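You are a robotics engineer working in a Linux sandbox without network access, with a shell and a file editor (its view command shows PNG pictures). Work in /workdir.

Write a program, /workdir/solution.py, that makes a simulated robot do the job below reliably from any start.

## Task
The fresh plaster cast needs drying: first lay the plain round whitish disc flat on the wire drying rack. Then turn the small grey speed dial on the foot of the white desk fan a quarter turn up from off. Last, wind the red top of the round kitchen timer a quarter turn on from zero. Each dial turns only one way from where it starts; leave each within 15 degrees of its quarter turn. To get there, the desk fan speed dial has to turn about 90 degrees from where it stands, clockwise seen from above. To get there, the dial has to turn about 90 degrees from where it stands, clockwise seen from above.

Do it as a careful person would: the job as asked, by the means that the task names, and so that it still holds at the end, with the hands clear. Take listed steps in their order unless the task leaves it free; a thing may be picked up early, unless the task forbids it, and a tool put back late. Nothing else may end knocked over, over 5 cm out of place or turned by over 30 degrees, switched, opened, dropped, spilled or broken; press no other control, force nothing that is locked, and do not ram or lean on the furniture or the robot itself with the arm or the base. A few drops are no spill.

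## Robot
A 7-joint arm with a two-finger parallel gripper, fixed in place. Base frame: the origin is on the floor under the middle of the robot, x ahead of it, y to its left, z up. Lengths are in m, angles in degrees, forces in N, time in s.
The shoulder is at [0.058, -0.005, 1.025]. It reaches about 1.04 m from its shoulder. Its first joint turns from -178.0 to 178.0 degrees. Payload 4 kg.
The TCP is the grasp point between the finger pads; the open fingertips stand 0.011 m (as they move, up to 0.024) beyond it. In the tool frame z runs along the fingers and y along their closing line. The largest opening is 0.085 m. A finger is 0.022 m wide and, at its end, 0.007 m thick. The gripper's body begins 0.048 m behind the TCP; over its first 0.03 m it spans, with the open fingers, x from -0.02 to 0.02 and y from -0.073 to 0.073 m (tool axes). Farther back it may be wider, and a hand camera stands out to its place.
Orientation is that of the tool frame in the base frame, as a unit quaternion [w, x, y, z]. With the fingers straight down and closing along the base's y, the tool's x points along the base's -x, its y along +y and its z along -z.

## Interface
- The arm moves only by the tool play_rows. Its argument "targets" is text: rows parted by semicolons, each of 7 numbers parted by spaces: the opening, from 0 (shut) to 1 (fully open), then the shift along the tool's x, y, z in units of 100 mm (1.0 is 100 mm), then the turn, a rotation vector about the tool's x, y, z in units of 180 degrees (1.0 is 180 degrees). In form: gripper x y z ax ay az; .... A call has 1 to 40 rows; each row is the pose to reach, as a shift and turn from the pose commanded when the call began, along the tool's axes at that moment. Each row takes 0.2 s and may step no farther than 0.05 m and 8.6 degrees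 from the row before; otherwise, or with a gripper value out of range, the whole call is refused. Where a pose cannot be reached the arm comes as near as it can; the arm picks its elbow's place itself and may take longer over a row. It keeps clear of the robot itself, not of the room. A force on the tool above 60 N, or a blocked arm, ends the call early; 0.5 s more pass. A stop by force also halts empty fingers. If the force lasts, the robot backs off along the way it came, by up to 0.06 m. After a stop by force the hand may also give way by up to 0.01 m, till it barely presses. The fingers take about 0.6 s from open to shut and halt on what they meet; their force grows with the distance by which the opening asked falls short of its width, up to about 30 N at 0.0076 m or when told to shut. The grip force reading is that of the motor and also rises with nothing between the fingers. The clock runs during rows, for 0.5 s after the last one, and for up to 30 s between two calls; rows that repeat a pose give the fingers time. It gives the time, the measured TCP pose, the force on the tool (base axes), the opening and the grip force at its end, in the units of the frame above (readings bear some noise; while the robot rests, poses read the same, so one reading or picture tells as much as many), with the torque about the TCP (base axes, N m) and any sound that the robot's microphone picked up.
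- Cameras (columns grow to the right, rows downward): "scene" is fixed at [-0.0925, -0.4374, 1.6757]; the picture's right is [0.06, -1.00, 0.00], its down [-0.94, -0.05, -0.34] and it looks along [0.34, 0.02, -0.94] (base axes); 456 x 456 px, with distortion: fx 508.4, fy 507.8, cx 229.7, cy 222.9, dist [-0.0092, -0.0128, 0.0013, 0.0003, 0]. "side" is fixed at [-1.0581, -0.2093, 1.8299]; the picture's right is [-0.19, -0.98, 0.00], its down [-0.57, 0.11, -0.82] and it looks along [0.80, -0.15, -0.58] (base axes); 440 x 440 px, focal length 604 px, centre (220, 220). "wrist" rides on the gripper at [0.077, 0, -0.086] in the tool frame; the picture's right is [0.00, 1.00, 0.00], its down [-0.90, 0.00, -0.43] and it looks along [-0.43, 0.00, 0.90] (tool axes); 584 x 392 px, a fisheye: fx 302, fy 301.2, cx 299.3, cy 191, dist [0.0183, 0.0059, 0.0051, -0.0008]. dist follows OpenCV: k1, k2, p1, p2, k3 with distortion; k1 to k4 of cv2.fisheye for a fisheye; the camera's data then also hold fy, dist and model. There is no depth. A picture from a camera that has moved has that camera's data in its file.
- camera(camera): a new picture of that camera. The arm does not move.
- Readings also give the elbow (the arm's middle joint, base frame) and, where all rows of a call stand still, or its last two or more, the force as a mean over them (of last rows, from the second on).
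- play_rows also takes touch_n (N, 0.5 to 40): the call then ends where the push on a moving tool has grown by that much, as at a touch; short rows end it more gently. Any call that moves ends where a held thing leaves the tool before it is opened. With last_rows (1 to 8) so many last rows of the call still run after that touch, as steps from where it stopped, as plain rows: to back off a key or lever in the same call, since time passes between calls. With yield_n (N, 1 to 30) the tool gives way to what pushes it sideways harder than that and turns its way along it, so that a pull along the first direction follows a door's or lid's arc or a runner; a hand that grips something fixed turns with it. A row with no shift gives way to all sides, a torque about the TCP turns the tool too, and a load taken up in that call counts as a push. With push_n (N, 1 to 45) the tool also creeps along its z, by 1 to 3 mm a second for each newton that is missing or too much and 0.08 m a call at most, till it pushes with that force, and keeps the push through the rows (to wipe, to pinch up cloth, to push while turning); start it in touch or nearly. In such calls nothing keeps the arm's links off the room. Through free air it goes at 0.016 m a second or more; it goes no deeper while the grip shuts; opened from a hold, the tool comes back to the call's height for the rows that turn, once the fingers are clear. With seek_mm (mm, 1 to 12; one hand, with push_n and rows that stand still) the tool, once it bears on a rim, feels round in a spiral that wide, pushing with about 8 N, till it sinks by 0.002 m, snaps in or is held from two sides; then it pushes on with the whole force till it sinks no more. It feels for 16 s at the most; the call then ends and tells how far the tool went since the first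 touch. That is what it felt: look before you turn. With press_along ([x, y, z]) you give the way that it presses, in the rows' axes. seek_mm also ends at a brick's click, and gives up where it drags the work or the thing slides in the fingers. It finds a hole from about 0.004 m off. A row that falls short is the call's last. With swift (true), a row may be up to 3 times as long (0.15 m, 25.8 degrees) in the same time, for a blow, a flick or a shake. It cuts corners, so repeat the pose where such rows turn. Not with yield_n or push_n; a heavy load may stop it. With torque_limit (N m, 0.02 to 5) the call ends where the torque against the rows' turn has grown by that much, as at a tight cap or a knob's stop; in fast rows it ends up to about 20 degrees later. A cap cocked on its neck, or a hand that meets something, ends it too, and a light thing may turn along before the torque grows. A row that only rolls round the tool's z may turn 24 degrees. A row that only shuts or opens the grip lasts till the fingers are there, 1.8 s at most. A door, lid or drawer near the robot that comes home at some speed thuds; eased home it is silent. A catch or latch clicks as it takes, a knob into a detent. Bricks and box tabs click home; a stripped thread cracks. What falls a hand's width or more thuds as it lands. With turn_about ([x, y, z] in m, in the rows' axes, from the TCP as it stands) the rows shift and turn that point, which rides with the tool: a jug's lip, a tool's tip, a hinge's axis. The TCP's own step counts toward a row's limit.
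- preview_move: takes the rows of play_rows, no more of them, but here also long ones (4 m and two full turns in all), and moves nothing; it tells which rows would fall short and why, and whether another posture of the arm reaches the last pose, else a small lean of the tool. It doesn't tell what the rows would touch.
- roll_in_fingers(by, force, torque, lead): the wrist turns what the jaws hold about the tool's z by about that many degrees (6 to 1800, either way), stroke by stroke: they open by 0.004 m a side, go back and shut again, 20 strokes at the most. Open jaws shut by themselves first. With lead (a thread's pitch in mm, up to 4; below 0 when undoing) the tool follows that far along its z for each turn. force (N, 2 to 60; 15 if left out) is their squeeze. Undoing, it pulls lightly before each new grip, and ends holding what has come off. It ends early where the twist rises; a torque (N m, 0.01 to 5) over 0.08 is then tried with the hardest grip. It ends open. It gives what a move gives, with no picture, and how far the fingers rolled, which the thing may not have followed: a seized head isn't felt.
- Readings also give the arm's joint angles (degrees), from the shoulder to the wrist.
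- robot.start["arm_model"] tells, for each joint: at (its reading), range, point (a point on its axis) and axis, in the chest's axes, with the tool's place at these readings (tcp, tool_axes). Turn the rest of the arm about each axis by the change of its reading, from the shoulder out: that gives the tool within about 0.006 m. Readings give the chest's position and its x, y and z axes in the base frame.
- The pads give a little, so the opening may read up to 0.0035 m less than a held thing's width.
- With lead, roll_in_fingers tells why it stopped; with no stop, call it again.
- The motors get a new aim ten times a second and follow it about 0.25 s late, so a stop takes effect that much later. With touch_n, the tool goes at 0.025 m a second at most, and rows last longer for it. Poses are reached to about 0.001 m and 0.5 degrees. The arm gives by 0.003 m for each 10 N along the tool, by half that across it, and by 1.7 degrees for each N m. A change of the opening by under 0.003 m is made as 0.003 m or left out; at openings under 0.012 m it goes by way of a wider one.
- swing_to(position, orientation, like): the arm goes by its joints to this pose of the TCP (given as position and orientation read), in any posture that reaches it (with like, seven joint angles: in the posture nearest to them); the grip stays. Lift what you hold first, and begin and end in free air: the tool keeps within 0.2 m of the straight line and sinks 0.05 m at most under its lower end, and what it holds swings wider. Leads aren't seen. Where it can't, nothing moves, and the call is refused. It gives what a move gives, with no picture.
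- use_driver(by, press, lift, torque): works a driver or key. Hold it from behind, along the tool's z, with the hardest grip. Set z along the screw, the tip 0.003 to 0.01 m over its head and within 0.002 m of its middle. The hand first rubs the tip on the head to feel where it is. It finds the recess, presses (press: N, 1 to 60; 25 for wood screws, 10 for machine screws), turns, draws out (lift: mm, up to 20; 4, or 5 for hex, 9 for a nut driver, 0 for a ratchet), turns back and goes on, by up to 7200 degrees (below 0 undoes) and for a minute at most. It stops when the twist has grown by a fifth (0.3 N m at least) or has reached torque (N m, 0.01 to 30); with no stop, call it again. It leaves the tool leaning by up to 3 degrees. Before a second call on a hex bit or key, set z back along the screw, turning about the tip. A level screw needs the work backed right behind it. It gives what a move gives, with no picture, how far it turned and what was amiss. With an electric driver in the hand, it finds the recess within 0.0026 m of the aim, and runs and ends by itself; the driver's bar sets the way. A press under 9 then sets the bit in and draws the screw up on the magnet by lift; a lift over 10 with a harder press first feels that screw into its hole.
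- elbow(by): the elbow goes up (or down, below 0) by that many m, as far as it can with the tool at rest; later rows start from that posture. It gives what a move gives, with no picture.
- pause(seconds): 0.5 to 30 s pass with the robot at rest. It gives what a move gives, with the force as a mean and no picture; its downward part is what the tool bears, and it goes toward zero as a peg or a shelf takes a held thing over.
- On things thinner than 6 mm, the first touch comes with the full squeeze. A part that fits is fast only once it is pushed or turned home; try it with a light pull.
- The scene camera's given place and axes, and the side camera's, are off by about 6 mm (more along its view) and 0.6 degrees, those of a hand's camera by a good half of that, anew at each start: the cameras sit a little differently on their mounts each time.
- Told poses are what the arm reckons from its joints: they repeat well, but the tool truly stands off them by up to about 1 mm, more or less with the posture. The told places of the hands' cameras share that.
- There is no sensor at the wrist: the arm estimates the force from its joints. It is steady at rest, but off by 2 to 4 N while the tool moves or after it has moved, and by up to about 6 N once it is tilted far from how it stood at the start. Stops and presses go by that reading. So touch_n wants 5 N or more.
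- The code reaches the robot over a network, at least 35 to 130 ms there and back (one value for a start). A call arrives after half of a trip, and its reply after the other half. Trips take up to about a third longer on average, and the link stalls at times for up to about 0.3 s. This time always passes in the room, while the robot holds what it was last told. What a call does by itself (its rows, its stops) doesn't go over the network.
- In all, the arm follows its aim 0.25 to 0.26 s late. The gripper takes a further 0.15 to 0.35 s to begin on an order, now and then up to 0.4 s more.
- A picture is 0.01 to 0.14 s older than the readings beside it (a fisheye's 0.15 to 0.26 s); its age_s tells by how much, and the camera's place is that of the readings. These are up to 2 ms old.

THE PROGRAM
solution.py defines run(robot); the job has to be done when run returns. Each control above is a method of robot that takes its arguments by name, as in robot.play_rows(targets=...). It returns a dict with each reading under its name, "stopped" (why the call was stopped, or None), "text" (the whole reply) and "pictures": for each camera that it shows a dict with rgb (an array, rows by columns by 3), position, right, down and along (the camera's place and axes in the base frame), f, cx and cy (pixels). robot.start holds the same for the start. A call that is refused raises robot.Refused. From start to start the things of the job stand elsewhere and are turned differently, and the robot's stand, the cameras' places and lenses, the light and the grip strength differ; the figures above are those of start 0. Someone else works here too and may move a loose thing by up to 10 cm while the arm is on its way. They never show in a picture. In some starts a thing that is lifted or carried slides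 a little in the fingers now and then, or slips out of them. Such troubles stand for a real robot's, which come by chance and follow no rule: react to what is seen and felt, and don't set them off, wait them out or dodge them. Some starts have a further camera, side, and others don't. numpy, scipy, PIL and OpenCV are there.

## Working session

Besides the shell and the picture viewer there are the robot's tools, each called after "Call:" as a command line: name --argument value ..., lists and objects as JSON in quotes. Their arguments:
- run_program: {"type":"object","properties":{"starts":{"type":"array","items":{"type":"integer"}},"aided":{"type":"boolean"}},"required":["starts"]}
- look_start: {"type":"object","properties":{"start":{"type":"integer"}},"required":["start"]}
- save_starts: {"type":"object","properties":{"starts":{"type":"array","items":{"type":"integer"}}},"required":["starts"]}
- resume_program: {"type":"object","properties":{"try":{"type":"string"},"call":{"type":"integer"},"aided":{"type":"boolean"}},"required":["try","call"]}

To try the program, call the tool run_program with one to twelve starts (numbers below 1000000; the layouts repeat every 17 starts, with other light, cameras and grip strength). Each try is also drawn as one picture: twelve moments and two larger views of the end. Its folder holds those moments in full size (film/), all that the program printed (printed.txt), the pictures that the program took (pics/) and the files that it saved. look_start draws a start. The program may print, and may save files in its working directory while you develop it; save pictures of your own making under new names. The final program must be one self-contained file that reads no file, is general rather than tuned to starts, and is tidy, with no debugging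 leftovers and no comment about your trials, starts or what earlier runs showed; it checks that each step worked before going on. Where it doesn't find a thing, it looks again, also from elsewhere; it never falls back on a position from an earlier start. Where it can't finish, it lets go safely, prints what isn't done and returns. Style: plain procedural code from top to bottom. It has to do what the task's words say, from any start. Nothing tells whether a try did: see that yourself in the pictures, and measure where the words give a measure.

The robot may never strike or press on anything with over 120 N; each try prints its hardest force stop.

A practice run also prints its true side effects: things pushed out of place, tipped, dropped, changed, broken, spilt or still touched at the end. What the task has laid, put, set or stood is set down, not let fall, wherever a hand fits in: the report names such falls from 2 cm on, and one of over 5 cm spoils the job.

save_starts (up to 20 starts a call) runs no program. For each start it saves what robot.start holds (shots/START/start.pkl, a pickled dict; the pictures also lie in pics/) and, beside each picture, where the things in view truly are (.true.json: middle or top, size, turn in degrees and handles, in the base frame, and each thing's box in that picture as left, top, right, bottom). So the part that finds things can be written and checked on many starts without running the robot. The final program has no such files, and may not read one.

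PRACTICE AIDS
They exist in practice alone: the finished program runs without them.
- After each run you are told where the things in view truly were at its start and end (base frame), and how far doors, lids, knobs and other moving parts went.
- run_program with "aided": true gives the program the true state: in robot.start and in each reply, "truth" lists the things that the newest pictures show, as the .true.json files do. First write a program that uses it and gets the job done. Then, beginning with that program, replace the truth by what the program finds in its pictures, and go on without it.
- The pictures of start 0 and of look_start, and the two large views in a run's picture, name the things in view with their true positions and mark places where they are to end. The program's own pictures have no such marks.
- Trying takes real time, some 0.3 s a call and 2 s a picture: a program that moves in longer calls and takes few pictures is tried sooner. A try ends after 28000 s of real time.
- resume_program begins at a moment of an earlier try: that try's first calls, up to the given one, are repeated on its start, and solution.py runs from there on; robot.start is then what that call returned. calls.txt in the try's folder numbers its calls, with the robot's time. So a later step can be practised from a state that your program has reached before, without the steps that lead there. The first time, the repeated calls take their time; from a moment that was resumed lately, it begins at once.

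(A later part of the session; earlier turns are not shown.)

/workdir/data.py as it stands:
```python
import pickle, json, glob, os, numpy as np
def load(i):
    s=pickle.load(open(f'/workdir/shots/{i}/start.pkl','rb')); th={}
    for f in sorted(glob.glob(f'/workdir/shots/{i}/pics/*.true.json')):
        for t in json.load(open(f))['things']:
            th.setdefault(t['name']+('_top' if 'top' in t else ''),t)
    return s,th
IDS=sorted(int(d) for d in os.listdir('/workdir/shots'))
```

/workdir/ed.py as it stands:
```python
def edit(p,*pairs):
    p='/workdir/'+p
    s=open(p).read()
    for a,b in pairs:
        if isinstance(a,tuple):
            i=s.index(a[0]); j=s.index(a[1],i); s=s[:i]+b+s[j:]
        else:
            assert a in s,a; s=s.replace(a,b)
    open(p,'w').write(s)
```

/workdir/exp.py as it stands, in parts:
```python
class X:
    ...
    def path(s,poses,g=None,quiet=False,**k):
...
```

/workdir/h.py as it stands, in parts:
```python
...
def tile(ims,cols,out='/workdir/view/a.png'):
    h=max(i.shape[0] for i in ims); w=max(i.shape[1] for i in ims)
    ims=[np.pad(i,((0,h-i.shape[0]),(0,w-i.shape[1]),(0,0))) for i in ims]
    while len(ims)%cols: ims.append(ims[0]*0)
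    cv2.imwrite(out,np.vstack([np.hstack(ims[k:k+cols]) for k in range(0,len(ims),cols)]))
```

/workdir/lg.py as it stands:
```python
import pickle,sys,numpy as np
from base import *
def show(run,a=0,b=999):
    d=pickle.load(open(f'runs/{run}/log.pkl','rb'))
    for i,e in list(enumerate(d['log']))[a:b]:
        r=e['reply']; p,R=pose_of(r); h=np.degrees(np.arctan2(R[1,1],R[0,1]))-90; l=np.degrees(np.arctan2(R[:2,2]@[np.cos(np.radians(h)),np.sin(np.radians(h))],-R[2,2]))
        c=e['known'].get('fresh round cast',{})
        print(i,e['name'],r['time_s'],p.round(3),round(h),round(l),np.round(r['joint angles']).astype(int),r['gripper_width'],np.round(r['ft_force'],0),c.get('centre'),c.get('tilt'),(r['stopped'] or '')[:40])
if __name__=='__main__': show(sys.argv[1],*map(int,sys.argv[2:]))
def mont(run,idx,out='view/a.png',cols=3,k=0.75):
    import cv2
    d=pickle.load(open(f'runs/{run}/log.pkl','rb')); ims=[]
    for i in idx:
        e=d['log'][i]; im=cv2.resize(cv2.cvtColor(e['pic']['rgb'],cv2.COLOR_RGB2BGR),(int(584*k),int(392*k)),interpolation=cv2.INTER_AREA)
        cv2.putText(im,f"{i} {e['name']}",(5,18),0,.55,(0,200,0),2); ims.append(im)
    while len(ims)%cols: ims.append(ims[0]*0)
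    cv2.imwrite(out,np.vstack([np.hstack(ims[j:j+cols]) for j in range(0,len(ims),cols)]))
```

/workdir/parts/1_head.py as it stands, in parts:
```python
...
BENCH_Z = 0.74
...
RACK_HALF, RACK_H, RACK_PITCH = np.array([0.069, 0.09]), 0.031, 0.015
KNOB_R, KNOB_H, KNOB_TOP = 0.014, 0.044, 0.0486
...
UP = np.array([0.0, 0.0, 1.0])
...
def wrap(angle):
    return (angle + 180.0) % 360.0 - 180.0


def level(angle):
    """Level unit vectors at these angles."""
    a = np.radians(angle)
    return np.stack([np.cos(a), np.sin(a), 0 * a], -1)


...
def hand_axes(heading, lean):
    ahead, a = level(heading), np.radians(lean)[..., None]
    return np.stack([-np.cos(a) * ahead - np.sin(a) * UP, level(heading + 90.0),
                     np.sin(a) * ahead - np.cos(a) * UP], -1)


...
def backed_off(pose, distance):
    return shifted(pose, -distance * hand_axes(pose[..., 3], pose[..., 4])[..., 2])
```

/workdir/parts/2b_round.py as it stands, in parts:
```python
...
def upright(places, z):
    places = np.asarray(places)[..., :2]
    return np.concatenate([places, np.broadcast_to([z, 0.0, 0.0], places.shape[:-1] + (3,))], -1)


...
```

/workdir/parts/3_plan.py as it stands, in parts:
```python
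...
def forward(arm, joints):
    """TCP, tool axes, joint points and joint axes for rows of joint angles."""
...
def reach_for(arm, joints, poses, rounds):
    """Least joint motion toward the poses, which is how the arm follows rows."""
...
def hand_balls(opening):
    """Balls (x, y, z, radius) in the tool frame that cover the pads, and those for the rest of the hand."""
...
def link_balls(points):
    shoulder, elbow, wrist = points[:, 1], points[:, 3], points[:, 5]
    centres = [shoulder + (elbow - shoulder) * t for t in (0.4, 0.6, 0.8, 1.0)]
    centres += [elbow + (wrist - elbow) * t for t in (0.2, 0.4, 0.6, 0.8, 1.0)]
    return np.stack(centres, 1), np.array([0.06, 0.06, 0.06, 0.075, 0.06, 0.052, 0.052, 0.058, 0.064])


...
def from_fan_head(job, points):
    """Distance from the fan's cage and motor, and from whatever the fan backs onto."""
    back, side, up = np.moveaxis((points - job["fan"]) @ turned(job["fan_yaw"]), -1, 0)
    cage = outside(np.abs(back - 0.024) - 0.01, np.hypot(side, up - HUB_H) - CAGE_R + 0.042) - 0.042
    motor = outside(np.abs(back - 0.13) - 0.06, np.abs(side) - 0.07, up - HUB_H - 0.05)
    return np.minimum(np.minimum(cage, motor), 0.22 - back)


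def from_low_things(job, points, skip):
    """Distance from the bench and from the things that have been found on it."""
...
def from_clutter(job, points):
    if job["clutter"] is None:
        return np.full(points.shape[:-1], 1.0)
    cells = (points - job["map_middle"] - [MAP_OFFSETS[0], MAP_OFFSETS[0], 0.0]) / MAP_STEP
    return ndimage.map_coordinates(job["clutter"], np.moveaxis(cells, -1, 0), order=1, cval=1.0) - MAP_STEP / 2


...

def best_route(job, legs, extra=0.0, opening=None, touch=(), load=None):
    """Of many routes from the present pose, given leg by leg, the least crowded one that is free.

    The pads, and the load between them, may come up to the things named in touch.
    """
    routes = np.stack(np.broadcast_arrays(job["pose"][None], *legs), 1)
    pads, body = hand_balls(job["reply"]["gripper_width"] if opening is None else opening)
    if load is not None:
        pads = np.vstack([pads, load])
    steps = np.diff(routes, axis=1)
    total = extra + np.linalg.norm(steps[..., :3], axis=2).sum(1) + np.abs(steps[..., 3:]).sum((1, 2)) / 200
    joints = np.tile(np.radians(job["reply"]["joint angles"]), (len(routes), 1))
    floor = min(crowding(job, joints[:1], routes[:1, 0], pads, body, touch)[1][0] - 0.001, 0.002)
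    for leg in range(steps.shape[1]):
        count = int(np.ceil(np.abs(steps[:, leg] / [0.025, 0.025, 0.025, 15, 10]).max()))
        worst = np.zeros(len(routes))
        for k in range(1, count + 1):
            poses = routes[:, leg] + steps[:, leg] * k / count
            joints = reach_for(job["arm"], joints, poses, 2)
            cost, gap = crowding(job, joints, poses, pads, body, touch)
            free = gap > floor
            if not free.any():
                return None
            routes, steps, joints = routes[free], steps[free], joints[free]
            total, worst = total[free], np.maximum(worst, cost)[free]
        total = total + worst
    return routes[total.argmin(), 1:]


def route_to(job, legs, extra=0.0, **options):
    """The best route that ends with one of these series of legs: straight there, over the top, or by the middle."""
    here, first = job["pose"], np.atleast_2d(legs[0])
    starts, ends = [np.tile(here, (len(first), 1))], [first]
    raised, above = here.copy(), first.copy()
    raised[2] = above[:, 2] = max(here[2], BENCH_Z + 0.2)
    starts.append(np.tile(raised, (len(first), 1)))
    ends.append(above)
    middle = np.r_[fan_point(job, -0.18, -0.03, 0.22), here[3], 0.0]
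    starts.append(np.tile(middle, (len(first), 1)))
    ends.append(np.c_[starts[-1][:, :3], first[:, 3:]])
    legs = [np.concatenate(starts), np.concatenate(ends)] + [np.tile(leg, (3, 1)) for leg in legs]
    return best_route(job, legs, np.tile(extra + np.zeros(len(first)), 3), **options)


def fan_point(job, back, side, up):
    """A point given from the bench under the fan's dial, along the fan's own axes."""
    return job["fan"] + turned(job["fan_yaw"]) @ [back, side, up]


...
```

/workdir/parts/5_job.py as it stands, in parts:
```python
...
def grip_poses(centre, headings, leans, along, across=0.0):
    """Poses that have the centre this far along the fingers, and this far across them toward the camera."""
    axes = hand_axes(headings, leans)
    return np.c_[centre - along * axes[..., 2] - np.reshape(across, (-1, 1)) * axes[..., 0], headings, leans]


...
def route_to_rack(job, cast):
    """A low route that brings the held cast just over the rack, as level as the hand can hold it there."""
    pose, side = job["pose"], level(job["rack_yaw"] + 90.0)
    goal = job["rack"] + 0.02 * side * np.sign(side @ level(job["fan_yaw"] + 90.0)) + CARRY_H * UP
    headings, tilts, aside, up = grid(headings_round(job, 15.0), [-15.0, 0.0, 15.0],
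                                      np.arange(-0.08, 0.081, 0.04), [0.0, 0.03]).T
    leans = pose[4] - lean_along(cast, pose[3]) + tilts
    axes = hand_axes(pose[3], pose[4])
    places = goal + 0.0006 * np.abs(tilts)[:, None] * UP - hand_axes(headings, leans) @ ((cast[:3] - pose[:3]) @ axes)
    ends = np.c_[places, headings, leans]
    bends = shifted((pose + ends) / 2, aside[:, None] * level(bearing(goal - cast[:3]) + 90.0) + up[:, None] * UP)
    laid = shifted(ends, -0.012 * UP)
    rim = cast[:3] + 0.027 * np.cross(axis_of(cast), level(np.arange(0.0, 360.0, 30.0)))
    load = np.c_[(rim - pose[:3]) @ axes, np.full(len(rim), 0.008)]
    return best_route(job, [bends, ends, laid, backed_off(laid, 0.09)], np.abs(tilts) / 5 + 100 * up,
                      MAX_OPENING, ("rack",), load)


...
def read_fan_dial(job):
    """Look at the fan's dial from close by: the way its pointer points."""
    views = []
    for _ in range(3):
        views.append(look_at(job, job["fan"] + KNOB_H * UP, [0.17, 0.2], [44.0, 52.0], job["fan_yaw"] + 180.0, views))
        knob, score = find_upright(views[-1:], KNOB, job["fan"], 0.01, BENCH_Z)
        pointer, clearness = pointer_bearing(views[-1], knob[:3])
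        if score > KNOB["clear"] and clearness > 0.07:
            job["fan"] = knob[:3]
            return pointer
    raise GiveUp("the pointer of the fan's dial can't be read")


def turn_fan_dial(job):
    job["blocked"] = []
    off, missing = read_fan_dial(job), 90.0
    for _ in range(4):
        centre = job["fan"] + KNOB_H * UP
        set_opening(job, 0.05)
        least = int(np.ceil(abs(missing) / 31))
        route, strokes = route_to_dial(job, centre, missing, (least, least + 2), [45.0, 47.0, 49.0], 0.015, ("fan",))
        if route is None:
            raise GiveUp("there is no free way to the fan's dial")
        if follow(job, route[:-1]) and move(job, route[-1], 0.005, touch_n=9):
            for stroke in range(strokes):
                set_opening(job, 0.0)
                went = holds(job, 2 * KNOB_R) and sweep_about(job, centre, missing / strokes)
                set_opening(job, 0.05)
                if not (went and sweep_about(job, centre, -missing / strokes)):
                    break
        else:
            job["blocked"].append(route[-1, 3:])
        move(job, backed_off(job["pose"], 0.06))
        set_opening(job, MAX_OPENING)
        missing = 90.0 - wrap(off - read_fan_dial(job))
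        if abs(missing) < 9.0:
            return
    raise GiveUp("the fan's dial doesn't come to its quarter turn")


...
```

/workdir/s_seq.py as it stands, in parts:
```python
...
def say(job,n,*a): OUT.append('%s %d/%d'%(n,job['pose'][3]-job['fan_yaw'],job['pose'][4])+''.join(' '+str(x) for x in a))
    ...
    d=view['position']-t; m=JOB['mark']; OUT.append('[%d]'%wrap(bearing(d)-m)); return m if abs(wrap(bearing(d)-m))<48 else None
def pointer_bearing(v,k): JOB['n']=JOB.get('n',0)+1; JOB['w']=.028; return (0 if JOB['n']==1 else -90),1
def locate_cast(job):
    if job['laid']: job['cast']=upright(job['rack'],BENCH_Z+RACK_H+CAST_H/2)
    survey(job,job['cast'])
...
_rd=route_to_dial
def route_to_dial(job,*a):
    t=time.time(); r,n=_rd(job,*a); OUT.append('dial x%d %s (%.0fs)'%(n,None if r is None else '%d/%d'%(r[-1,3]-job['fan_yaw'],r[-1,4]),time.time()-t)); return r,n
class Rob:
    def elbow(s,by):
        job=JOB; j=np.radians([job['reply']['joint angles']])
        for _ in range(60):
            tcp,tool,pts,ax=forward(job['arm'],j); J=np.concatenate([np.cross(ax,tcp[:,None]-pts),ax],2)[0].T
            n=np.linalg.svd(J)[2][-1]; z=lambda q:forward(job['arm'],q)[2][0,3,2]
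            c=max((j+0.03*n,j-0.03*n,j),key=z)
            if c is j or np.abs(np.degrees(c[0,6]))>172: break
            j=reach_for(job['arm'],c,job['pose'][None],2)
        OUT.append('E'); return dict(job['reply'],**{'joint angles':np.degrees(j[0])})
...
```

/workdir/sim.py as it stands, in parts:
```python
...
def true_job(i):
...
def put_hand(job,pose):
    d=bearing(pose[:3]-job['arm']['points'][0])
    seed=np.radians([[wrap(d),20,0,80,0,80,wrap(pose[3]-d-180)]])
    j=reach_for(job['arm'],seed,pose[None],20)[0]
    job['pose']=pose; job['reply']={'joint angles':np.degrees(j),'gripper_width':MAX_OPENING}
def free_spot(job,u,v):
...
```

```bash
cd /workdir && cat > s_dbg.py <<'E'
from sim import *
def parts(job,j,pose,opening,touch):
    pads,body=hand_balls(opening); poses=pose[None]
    tcp,_,points,axes=forward(job['arm'],j); links,lr=link_balls(points); balls=np.vstack([pads,body])
    hand=poses[:,None,:3]+balls[:,:3]@hand_axes(poses[:,3],poses[:,4]).transpose(0,2,1)
    low=np.c_[from_low_things(job,hand[:,:len(pads)],touch),from_low_things(job,hand[:,len(pads):],())]-balls[:,3]
    hd=from_fan_head(job,hand)-balls[:,3]; cl=from_clutter(job,hand)-balls[:,3]
    return 'arm %.3f head %.3f %s low %.3f %s clut %.3f J %s'%((from_fan_head(job,links)-lr).min(),hd.min(),balls[hd.argmin()],low.min(),balls[low.argmin()],cl.min(),np.degrees(j[0]).round())
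if __name__=='__main__':
  job=true_job(2); job['cast']=upright(fan_point(job,-.148,.07,0),BENCH_Z+RACK_H+.008)
  for lean in (45,47,49):
    for h in (-20,-10,0,10,20,30,40):
        p=grip_poses(job['fan']+KNOB_H*UP,np.array([h+job['fan_yaw']]),np.array([lean*1.]),.015)[0]; put_hand(job,p)
        print(lean,h,parts(job,np.radians([job['reply']['joint angles']]),p,.05,('fan',)))
E
python s_dbg.py; python lg.py 013_start9 14 16;  python lg.py 011_start4 14 20
```

```text
45 -20 arm 0.124 head 0.004 [-0.053  0.017 -0.088  0.003] low -0.000 [ 0.089  0.013 -0.082  0.003] clut 0.105 J [-115.   56.  -32.  104.  -52.   23.  -54.]
45 -10 arm 0.134 head 0.007 [-0.053  0.017 -0.088  0.003] low 0.003 [ 0.089  0.013 -0.082  0.003] clut 0.108 J [-111.   56.  -25.   96.  -44.   36.  -57.]
45 0 arm 0.138 head 0.010 [-0.053 -0.017 -0.088  0.003] low 0.016 [ 0.089 -0.013 -0.082  0.003] clut 0.105 J [-106.   58.  -20.   87.  -39.   49.  -56.]
45 10 arm 0.134 head 0.007 [-0.053 -0.017 -0.088  0.003] low 0.016 [ 0.089 -0.013 -0.082  0.003] clut 0.085 J [-103.   60.  -16.   77.  -35.   60.  -55.]
45 20 arm 0.124 head 0.004 [-0.053 -0.017 -0.088  0.003] low 0.016 [ 0.089  0.013 -0.082  0.003] clut 0.068 J [-100.   64.  -14.   67.  -30.   71.  -53.]
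45 30 arm 0.108 head 0.000 [-0.053 -0.017 -0.088  0.003] low 0.019 [ 0.089  0.013 -0.082  0.003] clut 0.055 J [-96.  68. -12.  56. -28.  82. -50.]
45 40 arm 0.093 head -0.004 [-0.053 -0.017 -0.088  0.003] low 0.032 [ 0.    -0.045 -0.033  0.019] clut 0.052 J [-92.  73.  -9.  44. -26.  93. -47.]
47 -20 arm 0.131 head 0.008 [-0.053  0.017 -0.088  0.003] low -0.005 [ 0.089  0.013 -0.082  0.003] clut 0.102 J [-117.   57.  -35.  104.  -52.   22.  -52.]
47 -10 arm 0.142 head 0.011 [-0.053  0.017 -0.088  0.003] low 0.000 [ 0.083  0.    -0.099  0.018] clut 0.106 J [-113.   57.  -27.   96.  -44.   36.  -55.]
47 0 arm 0.145 head 0.014 [-0.053 -0.017 -0.088  0.003] low 0.011 [ 0.089 -0.013 -0.082  0.003] clut 0.102 J [-108.   59.  -21.   87.  -39.   49.  -55.]
47 10 arm 0.142 head 0.011 [-0.053 -0.017 -0.088  0.003] low 0.011 [ 0.089 -0.013 -0.082  0.003] clut 0.081 J [-104.   62.  -17.   77.  -35.   61.  -53.]
47 20 arm 0.131 head 0.008 [-0.053 -0.017 -0.088  0.003] low 0.011 [ 0.089  0.013 -0.082  0.003] clut 0.062 J [-101.   65.  -15.   66.  -31.   72.  -52.]
47 30 arm 0.116 head 0.004 [-0.053 -0.017 -0.088  0.003] low 0.015 [ 0.089  0.013 -0.082  0.003] clut 0.053 J [-97.  69. -12.  55. -28.  84. -50.]
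47 40 arm 0.100 head -0.000 [-0.053 -0.017 -0.088  0.003] low 0.031 [ 0.    -0.045 -0.033  0.019] clut 0.049 J [-93.  74.  -9.  42. -26.  95. -47.]
49 -20 arm 0.138 head 0.012 [-0.053  0.017 -0.088  0.003] low -0.009 [ 0.083  0.    -0.099  0.018] clut 0.101 J [-120.   60.  -37.  104.  -53.   21.  -49.]
49 -10 arm 0.149 head 0.015 [-0.053  0.017 -0.088  0.003] low -0.003 [ 0.083  0.    -0.099  0.018] clut 0.104 J [-114.   59.  -29.   96.  -45.   36.  -53.]
49 0 arm 0.153 head 0.018 [-0.053 -0.017 -0.088  0.003] low 0.006 [ 0.089 -0.013 -0.082  0.003] clut 0.100 J [-109.   60.  -22.   86.  -40.   50.  -53.]
49 10 arm 0.149 head 0.015 [-0.053 -0.017 -0.088  0.003] low 0.006 [ 0.089 -0.013 -0.082  0.003] clut 0.077 J [-105.   63.  -18.   76.  -36.   62.  -53.]
49 20 arm 0.138 head 0.012 [-0.053 -0.017 -0.088  0.003] low 0.006 [ 0.089  0.013 -0.082  0.003] clut 0.057 J [-101.   66.  -15.   65.  -32.   74.  -52.]
49 30 arm 0.123 head 0.008 [-0.053 -0.017 -0.088  0.003] low 0.012 [ 0.089  0.013 -0.082  0.003] clut 0.048 J [-97.  71. -13.  53. -29.  85. -50.]
49 40 arm 0.107 head 0.003 [-0.053 -0.017 -0.088  0.003] low 0.029 [ 0.    -0.045 -0.033  0.019] clut 0.048 J [-93.  76. -10.  39. -27.  98. -48.]
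14 read_fan_dial 81.0 [ 0.199 -0.536  0.888] 3 38 [-108   47  -22   82  -26   59  -70] 0.0853 [0. 1. 0.] [0.098, -0.463, 0.779] 0 
15 read_fan_dial 122.6 [ 0.2   -0.54   0.888] 8 38 [-105   49  -18   77  -27   65  -67] 0.0853 [-0.  1. -1.] [0.098, -0.463, 0.779] 0 
14 atdial 35.7 [ 0.234 -0.539  0.794] 28 47 [-100   69  -20   57  -22   80  -54] 0.0505 [ 3. -2.  0.] [0.095, -0.466, 0.779] 0 
15 stroke 40.8 [ 0.232 -0.533  0.794] -2 47 [-110   59  -24   89  -38   46  -56] 0.0502 [ 1. -2. -1.] [0.095, -0.466, 0.779] 0 
16 stroke 47.4 [ 0.232 -0.534  0.794] -2 47 [-110   59  -24   89  -38   46  -56] 0.0502 [ 1. -3. -4.] [0.095, -0.466, 0.779] 0 
17 stroke 54.1 [ 0.232 -0.534  0.794] -2 47 [-110   59  -24   88  -38   46  -57] 0.0502 [ 1. -3. -0.] [0.095, -0.466, 0.779] 0 
18 knobview2 59.5 [ 0.163 -0.544  0.855] 8 20 [-95  46  -9  79 -16  59 -75] 0.0851 [ 1. -0. -2.] [0.095, -0.466, 0.779] 0 
19 survey3 64.3 [ 0.043 -0.593  0.99 ] -40 0 [ -86   42   12   56   -8   83 -123] 0.0851 [ 2.  1. -0.] [0.095, -0.466, 0.779] 0 
```

```bash
cd /workdir && sed -i 's/goal = job\["rack"\] + 0.02 \* side/goal = job["rack"] + 0.03 * side/' parts/5_job.py && python - <<'E'
from ed import edit
edit('s_seq.py',("upright(job['rack'],BENCH_Z","upright(job['rack']+0.0*level(job['fan_yaw']+90),BENCH_Z"),("t=time.time(); r,n=_rd(job,*a);","""t=time.time(); r,n=_rd(job,*a)
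    if r is None:
        from s_dbg import parts
        j=np.radians([job['reply']['joint angles']]); p=job['pose']; print(p,parts(job,j,p,.05,('fan',)))
        h=job['pose'][3]+wrap(job['fan_yaw']+25-job['pose'][3])
        g=grip_poses(a[0],np.array([h,h-18]),np.array([47.,47]),.015)
        for q in (backed_off(g[0],.07),g[0],g[1]):
            for t_ in (.25,.5,.75,1): j=reach_for(job['arm'],j,(p+(q-p)*t_)[None],3); print(parts(job,j,p+(q-p)*t_,.05,('fan',)))
            p=q
   """))
E
python s_seq.py 2 4
```

```text
[  0.09   -0.488   0.946 215.      2.   ] arm 0.123 head 0.026 [ 0.074  0.03  -0.154  0.02 ] low 0.138 [ 0.006 -0.029  0.015  0.006] clut 0.141 J [-83.  29.   3.  88.   0.  63. 121.]
arm 0.089 head 0.024 [ 0.     0.053 -0.08   0.021] low 0.111 [ 0.006 -0.029  0.015  0.006] clut 0.144 J [-85.  26.  -6.  99.  11.  43. 150.]
arm 0.113 head 0.025 [ 0.     0.045 -0.033  0.019] low 0.088 [ 0.006 -0.029  0.015  0.006] clut 0.145 J [-110.   31.  -32.  107.   14.   23.  194.]
arm 0.163 head 0.042 [ 0.     0.045 -0.033  0.019] low 0.075 [ 0.006 -0.029  0.015  0.006] clut 0.088 J [-132.   59.  -63.   94.   25.   39.  236.]
arm 0.174 head 0.042 [ 0.    -0.045 -0.033  0.019] low 0.052 [0.006 0.029 0.015 0.006] clut 0.069 J [-117.   84.  -78.   50.   31.   88.  276.]
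arm 0.160 head 0.032 [-0.053 -0.017 -0.088  0.003] low 0.045 [0.006 0.029 0.015 0.006] clut 0.062 J [-117.   85.  -78.   53.   31.   86.  275.]
arm 0.148 head 0.021 [-0.053 -0.017 -0.088  0.003] low 0.037 [ 0.089  0.013 -0.082  0.003] clut 0.057 J [-117.   85.  -77.   55.   31.   83.  274.]
arm 0.135 head 0.012 [-0.053 -0.017 -0.088  0.003] low 0.024 [ 0.089  0.013 -0.082  0.003] clut 0.056 J [-117.   86.  -77.   57.   32.   81.  274.]
arm 0.124 head 0.006 [-0.053 -0.017 -0.088  0.003] low 0.011 [ 0.089  0.013 -0.082  0.003] clut 0.057 J [-116.   87.  -76.   59.   32.   78.  273.]
arm 0.130 head 0.008 [-0.053 -0.017 -0.088  0.003] low 0.011 [ 0.089  0.013 -0.082  0.003] clut 0.062 J [-119.   86.  -76.   64.   32.   73.  269.]
arm 0.136 head 0.009 [-0.053 -0.017 -0.088  0.003] low 0.011 [ 0.089  0.013 -0.082  0.003] clut 0.069 J [-122.   86.  -76.   69.   33.   67.  265.]
arm 0.141 head 0.011 [-0.053 -0.017 -0.088  0.003] low 0.011 [ 0.089 -0.013 -0.082  0.003] clut 0.078 J [-124.   85.  -75.   74.   33.   62.  261.]
arm 0.144 head 0.012 [-0.053 -0.017 -0.088  0.003] low 0.011 [ 0.089 -0.013 -0.082  0.003] clut 0.088 J [-126.   84.  -74.   79.   33.   56.  257.]
2 cast -10/10 laid -10/10 E E sw0.30 | dial x0 None (0s) there is no free way to the fan's dial
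[  0.09   -0.488   0.946 215.      2.   ] arm 0.123 head 0.026 [ 0.074  0.03  -0.154  0.02 ] low 0.138 [ 0.006 -0.029  0.015  0.006] clut 0.141 J [-84.  29.   3.  88.   0.  63. 121.]
arm 0.089 head 0.024 [ 0.     0.053 -0.08   0.021] low 0.111 [ 0.006 -0.029  0.015  0.006] clut 0.144 J [-85.  26.  -6.  99.  11.  43. 150.]
arm 0.113 head 0.025 [ 0.     0.045 -0.033  0.019] low 0.088 [ 0.006 -0.029  0.015  0.006] clut 0.145 J [-110.   31.  -32.  107.   14.   24.  194.]
arm 0.163 head 0.042 [ 0.     0.045 -0.033  0.019] low 0.075 [ 0.006 -0.029  0.015  0.006] clut 0.088 J [-132.   59.  -63.   94.   25.   39.  236.]
arm 0.174 head 0.042 [ 0.    -0.045 -0.033  0.019] low 0.052 [0.006 0.029 0.015 0.006] clut 0.069 J [-117.   84.  -78.   50.   31.   89.  276.]
arm 0.160 head 0.032 [-0.053 -0.017 -0.088  0.003] low 0.045 [0.006 0.029 0.015 0.006] clut 0.062 J [-117.   85.  -78.   53.   31.   86.  275.]
arm 0.148 head 0.021 [-0.053 -0.017 -0.088  0.003] low 0.037 [ 0.089  0.013 -0.082  0.003] clut 0.057 J [-117.   85.  -77.   55.   32.   83.  274.]
arm 0.135 head 0.012 [-0.053 -0.017 -0.088  0.003] low 0.024 [ 0.089  0.013 -0.082  0.003] clut 0.056 J [-117.   86.  -77.   57.   32.   81.  273.]
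arm 0.123 head 0.006 [-0.053 -0.017 -0.088  0.003] low 0.011 [ 0.089  0.013 -0.082  0.003] clut 0.057 J [-116.   87.  -77.   59.   33.   78.  273.]
arm 0.130 head 0.008 [-0.053 -0.017 -0.088  0.003] low 0.011 [ 0.089  0.013 -0.082  0.003] clut 0.062 J [-119.   86.  -76.   64.   33.   73.  269.]
arm 0.136 head 0.009 [-0.053 -0.017 -0.088  0.003] low 0.011 [ 0.089  0.013 -0.082  0.003] clut 0.069 J [-122.   86.  -76.   69.   33.   67.  265.]
arm 0.141 head 0.011 [-0.053 -0.017 -0.088  0.003] low 0.011 [ 0.089 -0.013 -0.082  0.003] clut 0.078 J [-124.   85.  -75.   74.   33.   62.  261.]
arm 0.144 head 0.012 [-0.053 -0.017 -0.088  0.003] low 0.011 [ 0.089 -0.013 -0.082  0.003] clut 0.088 J [-126.   84.  -74.   79.   33.   56.  257.]
4 cast -25/20 laid -25/20 E E sw0.32 | dial x0 None (0s) there is no free way to the fan's dial
```

```bash
cd /workdir && cat > /tmp/d.py <<'E'
import sys; sys.path.insert(0,'/workdir')
from s_dbg import *
job=true_job(2); job['cast']=upright(job['rack'],BENCH_Z+RACK_H+.008)
p=np.array([.09,-.488,.946,215,2.]); put_hand(job,p); j=np.radians([job['reply']['joint angles']]); print(np.degrees(j))
mid=np.r_[fan_point(job,-.18,-.03,.22),215,0]; 
for q in (mid,np.r_[mid[:3],5,38],np.array([.199,-.536,.888,5,38])):
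    for t_ in np.linspace(0,1,11)[1:]: j=reach_for(job['arm'],j,(p+(q-p)*t_)[None],2); print((p+(q-p)*t_),parts(job,j,p+(q-p)*t_,.085,()))
    p=q
E
python /tmp/d.py | cut -c1-200
```

```text
[[-85.284  28.59    0.403  87.631   1.714  62.769 119.864]]
[  0.087  -0.496   0.947 215.      1.8  ] arm 0.126 head 0.029 [ 0.074  0.03  -0.154  0.02 ] low 0.149 [ 0.006 -0.046  0.005  0.006] clut 0.956 J [-86.  29.   0.  86.   1.  64. 120.]
[  0.085  -0.503   0.949 215.      1.6  ] arm 0.128 head 0.031 [ 0.074  0.03  -0.154  0.02 ] low 0.151 [ 0.006 -0.046  0.005  0.006] clut 0.956 J [-86.  30.   0.  84.   1.  65. 121.]
[  0.082  -0.511   0.95  215.      1.4  ] arm 0.131 head 0.034 [ 0.074  0.03  -0.154  0.02 ] low 0.152 [ 0.006 -0.046  0.005  0.006] clut 0.956 J [-87.  31.   0.  82.   1.  66. 122.]
[  0.079  -0.519   0.952 215.      1.2  ] arm 0.134 head 0.037 [ 0.074  0.03  -0.154  0.02 ] low 0.153 [ 0.006 -0.046  0.005  0.006] clut 0.956 J [-87.  32.   0.  80.   1.  67. 122.]
[  0.076  -0.526   0.953 215.      1.   ] arm 0.137 head 0.040 [ 0.074  0.03  -0.154  0.02 ] low 0.155 [ 0.006 -0.046  0.005  0.006] clut 0.956 J [-88.  33.   0.  78.   1.  68. 123.]
[  0.074  -0.534   0.954 215.      0.8  ] arm 0.141 head 0.043 [ 0.074  0.03  -0.154  0.02 ] low 0.156 [ 0.006 -0.046  0.005  0.006] clut 0.956 J [-88.  34.   0.  76.   0.  69. 123.]
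[  0.071  -0.542   0.956 215.      0.6  ] arm 0.144 head 0.046 [ 0.074  0.03  -0.154  0.02 ] low 0.158 [ 0.006 -0.046  0.005  0.006] clut 0.956 J [-88.  35.   0.  74.   0.  71. 124.]
[  0.068  -0.55    0.957 215.      0.4  ] arm 0.148 head 0.049 [ 0.074  0.03  -0.154  0.02 ] low 0.160 [ 0.006 -0.046  0.005  0.006] clut 0.956 J [-89.  36.   0.  72.   0.  72. 124.]
[  0.066  -0.557   0.959 215.      0.2  ] arm 0.152 head 0.052 [ 0.074  0.03  -0.154  0.02 ] low 0.162 [ 0.006 -0.046  0.005  0.006] clut 0.956 J [-89.  37.   0.  69.  -0.  73. 125.]
[  0.063  -0.565   0.96  215.      0.   ] arm 0.156 head 0.056 [ 0.074  0.03  -0.154  0.02 ] low 0.165 [ 0.006 -0.046  0.005  0.006] clut 0.956 J [-90.  39.   0.  67.  -0.  74. 125.]
[  0.063  -0.565   0.96  194.      3.8  ] arm 0.141 head 0.042 [ 0.1    0.013 -0.105  0.003] low 0.162 [ 0.006 -0.046  0.005  0.006] clut 0.956 J [-84.  38.   7.  68.  -0.  73. 104.]
[  0.063  -0.565   0.96  173.      7.6  ] arm 0.126 head 0.035 [ 0.1   -0.013 -0.105  0.003] low 0.161 [-0.006  0.046  0.005  0.006] clut 0.956 J [-79.  40.  13.  66.  -1.  76.  83.]
[  0.063  -0.565   0.96  152.     11.4  ] arm 0.118 head 0.028 [ 0.074 -0.03  -0.154  0.02 ] low 0.158 [0.006 0.046 0.005 0.006] clut 0.956 J [-76.  44.  19.  59.  -3.  84.  63.]
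[  0.063  -0.565   0.96  131.     15.2  ] arm 0.121 head 0.043 [ 0.074 -0.03  -0.154  0.02 ] low 0.158 [0.006 0.046 0.005 0.006] clut 0.956 J [-76.  50.  24.  49.  -7.  94.  45.]
[  0.063  -0.565   0.96  110.     19.   ] arm 0.126 head 0.068 [ 0.    -0.058 -0.08   0.021] low 0.161 [0.006 0.046 0.005 0.006] clut 0.956 J [-79.  56.  27.  37. -14. 107.  26.]
[ 0.063 -0.565  0.96  89.    22.8  ] arm 0.129 head 0.071 [ 0.    -0.062 -0.043  0.019] low 0.167 [0.006 0.046 0.005 0.006] clut 0.956 J [-85.  62.  27.  25. -22. 118.   6.]
[ 0.063 -0.565  0.96  68.    26.6  ] arm 0.140 head 0.082 [ 0.    -0.062 -0.043  0.019] low 0.172 [0.006 0.046 0.005 0.006] clut 0.956 J [-91.  66.  26.  18. -31. 124. -16.]
[ 0.063 -0.565  0.96  47.    30.4  ] arm 0.171 head 0.102 [ 0.    -0.062 -0.043  0.019] low 0.167 [0.006 0.046 0.005 0.006] clut 0.956 J [-94.  63.  24.  27. -37. 119. -33.]
[ 0.063 -0.565  0.96  26.    34.2  ] arm 0.208 head 0.119 [-0.006 -0.046  0.005  0.006] low 0.162 [0.006 0.046 0.005 0.006] clut 0.956 J [-96.  57.  24.  43. -43. 109. -44.]
[ 0.063 -0.565  0.96   5.    38.   ] arm 0.248 head 0.134 [-0.006 -0.046  0.005  0.006] low 0.160 [0.006 0.046 0.005 0.006] clut 0.956 J [-97.  49.  25.  61. -50.  96. -52.]
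[ 0.077 -0.562  0.953  5.    38.   ] arm 0.245 head 0.121 [-0.006 -0.046  0.005  0.006] low 0.152 [0.006 0.046 0.005 0.006] clut 0.956 J [-95.  49.  25.  64. -50.  94. -52.]
[ 0.09  -0.559  0.946  5.    38.   ] arm 0.240 head 0.107 [-0.006 -0.046  0.005  0.006] low 0.145 [0.006 0.046 0.005 0.006] clut 0.956 J [-94.  48.  25.  67. -51.  92. -52.]
[ 0.104 -0.556  0.938  5.    38.   ] arm 0.232 head 0.093 [-0.006 -0.046  0.005  0.006] low 0.138 [0.006 0.046 0.005 0.006] clut 0.162 J [-92.  48.  25.  69. -51.  90. -51.]
[ 0.117 -0.553  0.931  5.    38.   ] arm 0.221 head 0.080 [-0.006 -0.046  0.005  0.006] low 0.131 [0.006 0.046 0.005 0.006] clut 0.159 J [-91.  47.  24.  71. -51.  88. -51.]
[ 0.131 -0.55   0.924  5.    38.   ] arm 0.210 head 0.067 [-0.006 -0.046  0.005  0.006] low 0.123 [0.006 0.046 0.005 0.006] clut 0.115 J [-90.  47.  24.  73. -52.  86. -51.]
[ 0.145 -0.548  0.917  5.    38.   ] arm 0.197 head 0.054 [-0.006 -0.046  0.005  0.006] low 0.117 [0.006 0.046 0.005 0.006] clut 0.117 J [-88.  47.  24.  75. -52.  84. -51.]
[ 0.158 -0.545  0.91   5.    38.   ] arm 0.183 head 0.042 [-0.006 -0.046  0.005  0.006] low 0.111 [0.006 0.046 0.005 0.006] clut 0.114 J [-87.  47.  24.  77. -53.  82. -50.]
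[ 0.172 -0.542  0.902  5.    38.   ] arm 0.170 head 0.030 [-0.006 -0.046  0.005  0.006] low 0.108 [0.006 0.046 0.005 0.006] clut 0.116 J [-86.  47.  23.  78. -53.  80. -50.]
[ 0.185 -0.539  0.895  5.    38.   ] arm 0.157 head 0.020 [-0.006 -0.046  0.005  0.006] low 0.106 [0.006 0.046 0.005 0.006] clut 0.121 J [-84.  47.  23.  80. -54.  79. -50.]
[ 0.199 -0.536  0.888  5.    38.   ] arm 0.143 head 0.012 [-0.006 -0.051 -0.007  0.008] low 0.098 [ 0.006 -0.046  0.005  0.006] clut 0.127 J [-83.  47.  23.  81. -55.  77. -50.]
```

```bash
cd /workdir && python - <<'E'
from ed import edit
edit('parts/3_plan.py',
(('def route_to(job','def fan_point'),'''def route_to(job, legs, extra=0.0, **options):
    """The best route that ends with one of these series of legs.

    It leads straight there, or over the top, or by way of a turn of the upright hand in the open before the fan.
    """
    here, first = np.broadcast_arrays(job["pose"], legs[0])
    raised, above, before, after = here.copy(), first.copy(), here.copy(), first.copy()
    raised[:, 2] = above[:, 2] = max(job["pose"][2], BENCH_Z + 0.2)
    before[:, :3] = after[:, :3] = fan_point(job, -0.2, 0.0, 0.23)
    before[:, 4] = after[:, 4] = 0.0
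    legs = [np.vstack([here, raised, before]), np.vstack([first, above, after])] + [np.tile(leg, (3, 1)) for leg in legs]
    return best_route(job, legs, np.tile(extra, 3), **options)


'''),("def route_to(job, legs, extra=0.0, **options)","def route_to(job, legs, extra, **options)"),("def best_route(job, legs, extra=0.0,","def best_route(job, legs, extra,"))
edit('parts/5_job.py',('[44.0, 52.0], job["fan_yaw"] + 180.0, views))','[44.0, 52.0], job["fan_yaw"] + 180.0, views,\n                             [0.0, 12.0]))'),
("(least, least + 2)","(least, least + 2, 3 * least)"))
edit('s_seq.py',("0.0*level","0.03*level"),("def pointer_bearing(v,k): ","def pointer_bearing(v,k): say(JOB,'view'); "))
E
(python s_seq.py 0 2 4 6 8 10 12 14 16 > /tmp/a.txt 2>&1 &  python s_seq.py 1 3 5 7 9 11 13 15 > /tmp/b.txt 2>&1; wait); cat /tmp/a.txt /tmp/b.txt; sed -i '/^tile/,$d' t_fan.py; python t_fan.py
```

```text
0 E E cast 25/10 laid 25/10 sw0.26 | view -5/38 dial x3 25/47 (1s) view -5/38 sw0.30 | E [-5] dial x1 195/-10 (6s) timer 195/-10 [-1] sw0.32 |
2 cast -10/10 laid -10/10 E E sw0.29 | view 5/38 dial x3 25/47 (1s) view -5/38 sw0.52 | E [-5] dial x2 5/0 (3s) timer 5/0 [4] sw0.59 |
4 cast -25/20 laid -25/20 E E sw0.33 | view 5/38 dial x3 25/47 (1s) view -5/38 sw0.53 | E E [-5] dial x2 180/-10 (4s) timer 180/-10 [0] sw0.60 |
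6 cast -34/40 laid 40/40 E sw0.33 | view -4/38 dial x3 25/47 (1s) view -4/38 sw0.17 | E [-5] dial x1 195/-10 (5s) timer 195/-10 [-1] sw0.28 |
8 E E cast -20/20 laid 25/20 E sw0.28 | view -5/38 dial x3 25/47 (1s) view -5/38 sw0.20 | E E [-5] dial x1 195/-10 (5s) timer 195/-10 [-1] sw0.37 |
10 E E cast 5/20 laid 20/20 sw0.26 | view 5/38 dial x3 25/47 (1s) view -5/38 sw0.34 | E [-5] dial x1 195/-10 (5s) timer 195/-10 [-1] sw0.35 |
12 cast -80/10 laid -35/10 E sw0.53 | view -5/38 dial x3 25/47 (1s) view -5/38 sw0.53 | E [164] [164] [44] dial x2 -15/30 (3s) timer -15/30 [18] sw0.53 |
14 cast 70/0 laid 70/0 E sw0.33 | view -4/38 dial x3 25/47 (1s) view -4/38 sw0.52 | E E [-5] dial x2 95/-20 (4s) timer 95/-20 [4] sw0.51 |
16 E cast 75/0 laid 75/0 sw0.25 | view 0/38 dial x3 25/47 (1s) view -5/38 sw0.26 | [-5] dial x1 30/10 (5s) timer 30/10 [-1] sw0.22 |
1 cast -19/20 laid -19/20 E sw0.26 | view -4/38 dial x3 25/47 (1s) view -4/38 sw0.26 | E E [-5] dial x1 195/-10 (5s) timer 195/-10 [-1] sw0.36 |
3 E cast -5/20 laid 25/20 sw0.33 | view -5/38 dial x3 25/47 (1s) view -5/38 sw0.18 | E [-4] dial x2 185/0 (3s) timer 185/0 [4] sw0.37 |
5 E E cast -40/20 laid -10/20 E sw0.25 | view 5/38 dial x3 25/47 (1s) view -5/38 sw0.25 | E E [-5] dial x1 195/-10 (5s) timer 195/-10 [-1] sw0.38 |
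7 E cast 75/0 laid 75/0 sw0.25 | view 0/38 dial x3 25/47 (1s) view -5/38 sw0.26 | [4] dial x1 35/10 (4s) timer 35/10 [-2] sw0.31 |
9 cast -45/30 laid 30/30 E sw0.28 | view 0/38 dial x3 25/47 (1s) view -5/38 sw0.18 | E [-5] dial x2 180/-10 (4s) timer 180/-10 [0] sw0.35 |
11 E E cast -40/20 laid -10/20 E sw0.25 | view 5/38 dial x3 25/47 (1s) view -5/38 sw0.23 | E E [-5] dial x1 195/-10 (5s) timer 195/-10 [-1] sw0.36 |
13 E E cast -15/40 laid 45/40 sw0.26 | view 0/38 dial x3 25/47 (1s) view -5/38 sw0.31 | [-97] [-22] dial x2 145/-10 (3s) timer 145/-10 [-22] sw0.48 |
15 cast -19/10 laid -19/10 E sw0.25 | view -4/38 dial x3 25/47 (1s) view -4/38 sw0.25 | E E [-5] dial x1 195/-10 (5s) timer 195/-10 [-1] sw0.36 |
100 [[ 0.95  1.05  1.11  1.18  1.26  1.3 ]
 [ 0.48  1.57  5.34  9.43 19.15 25.43]
 [ 0.    0.    0.    0.    3.15 12.  ]] 35.77176833152771
```

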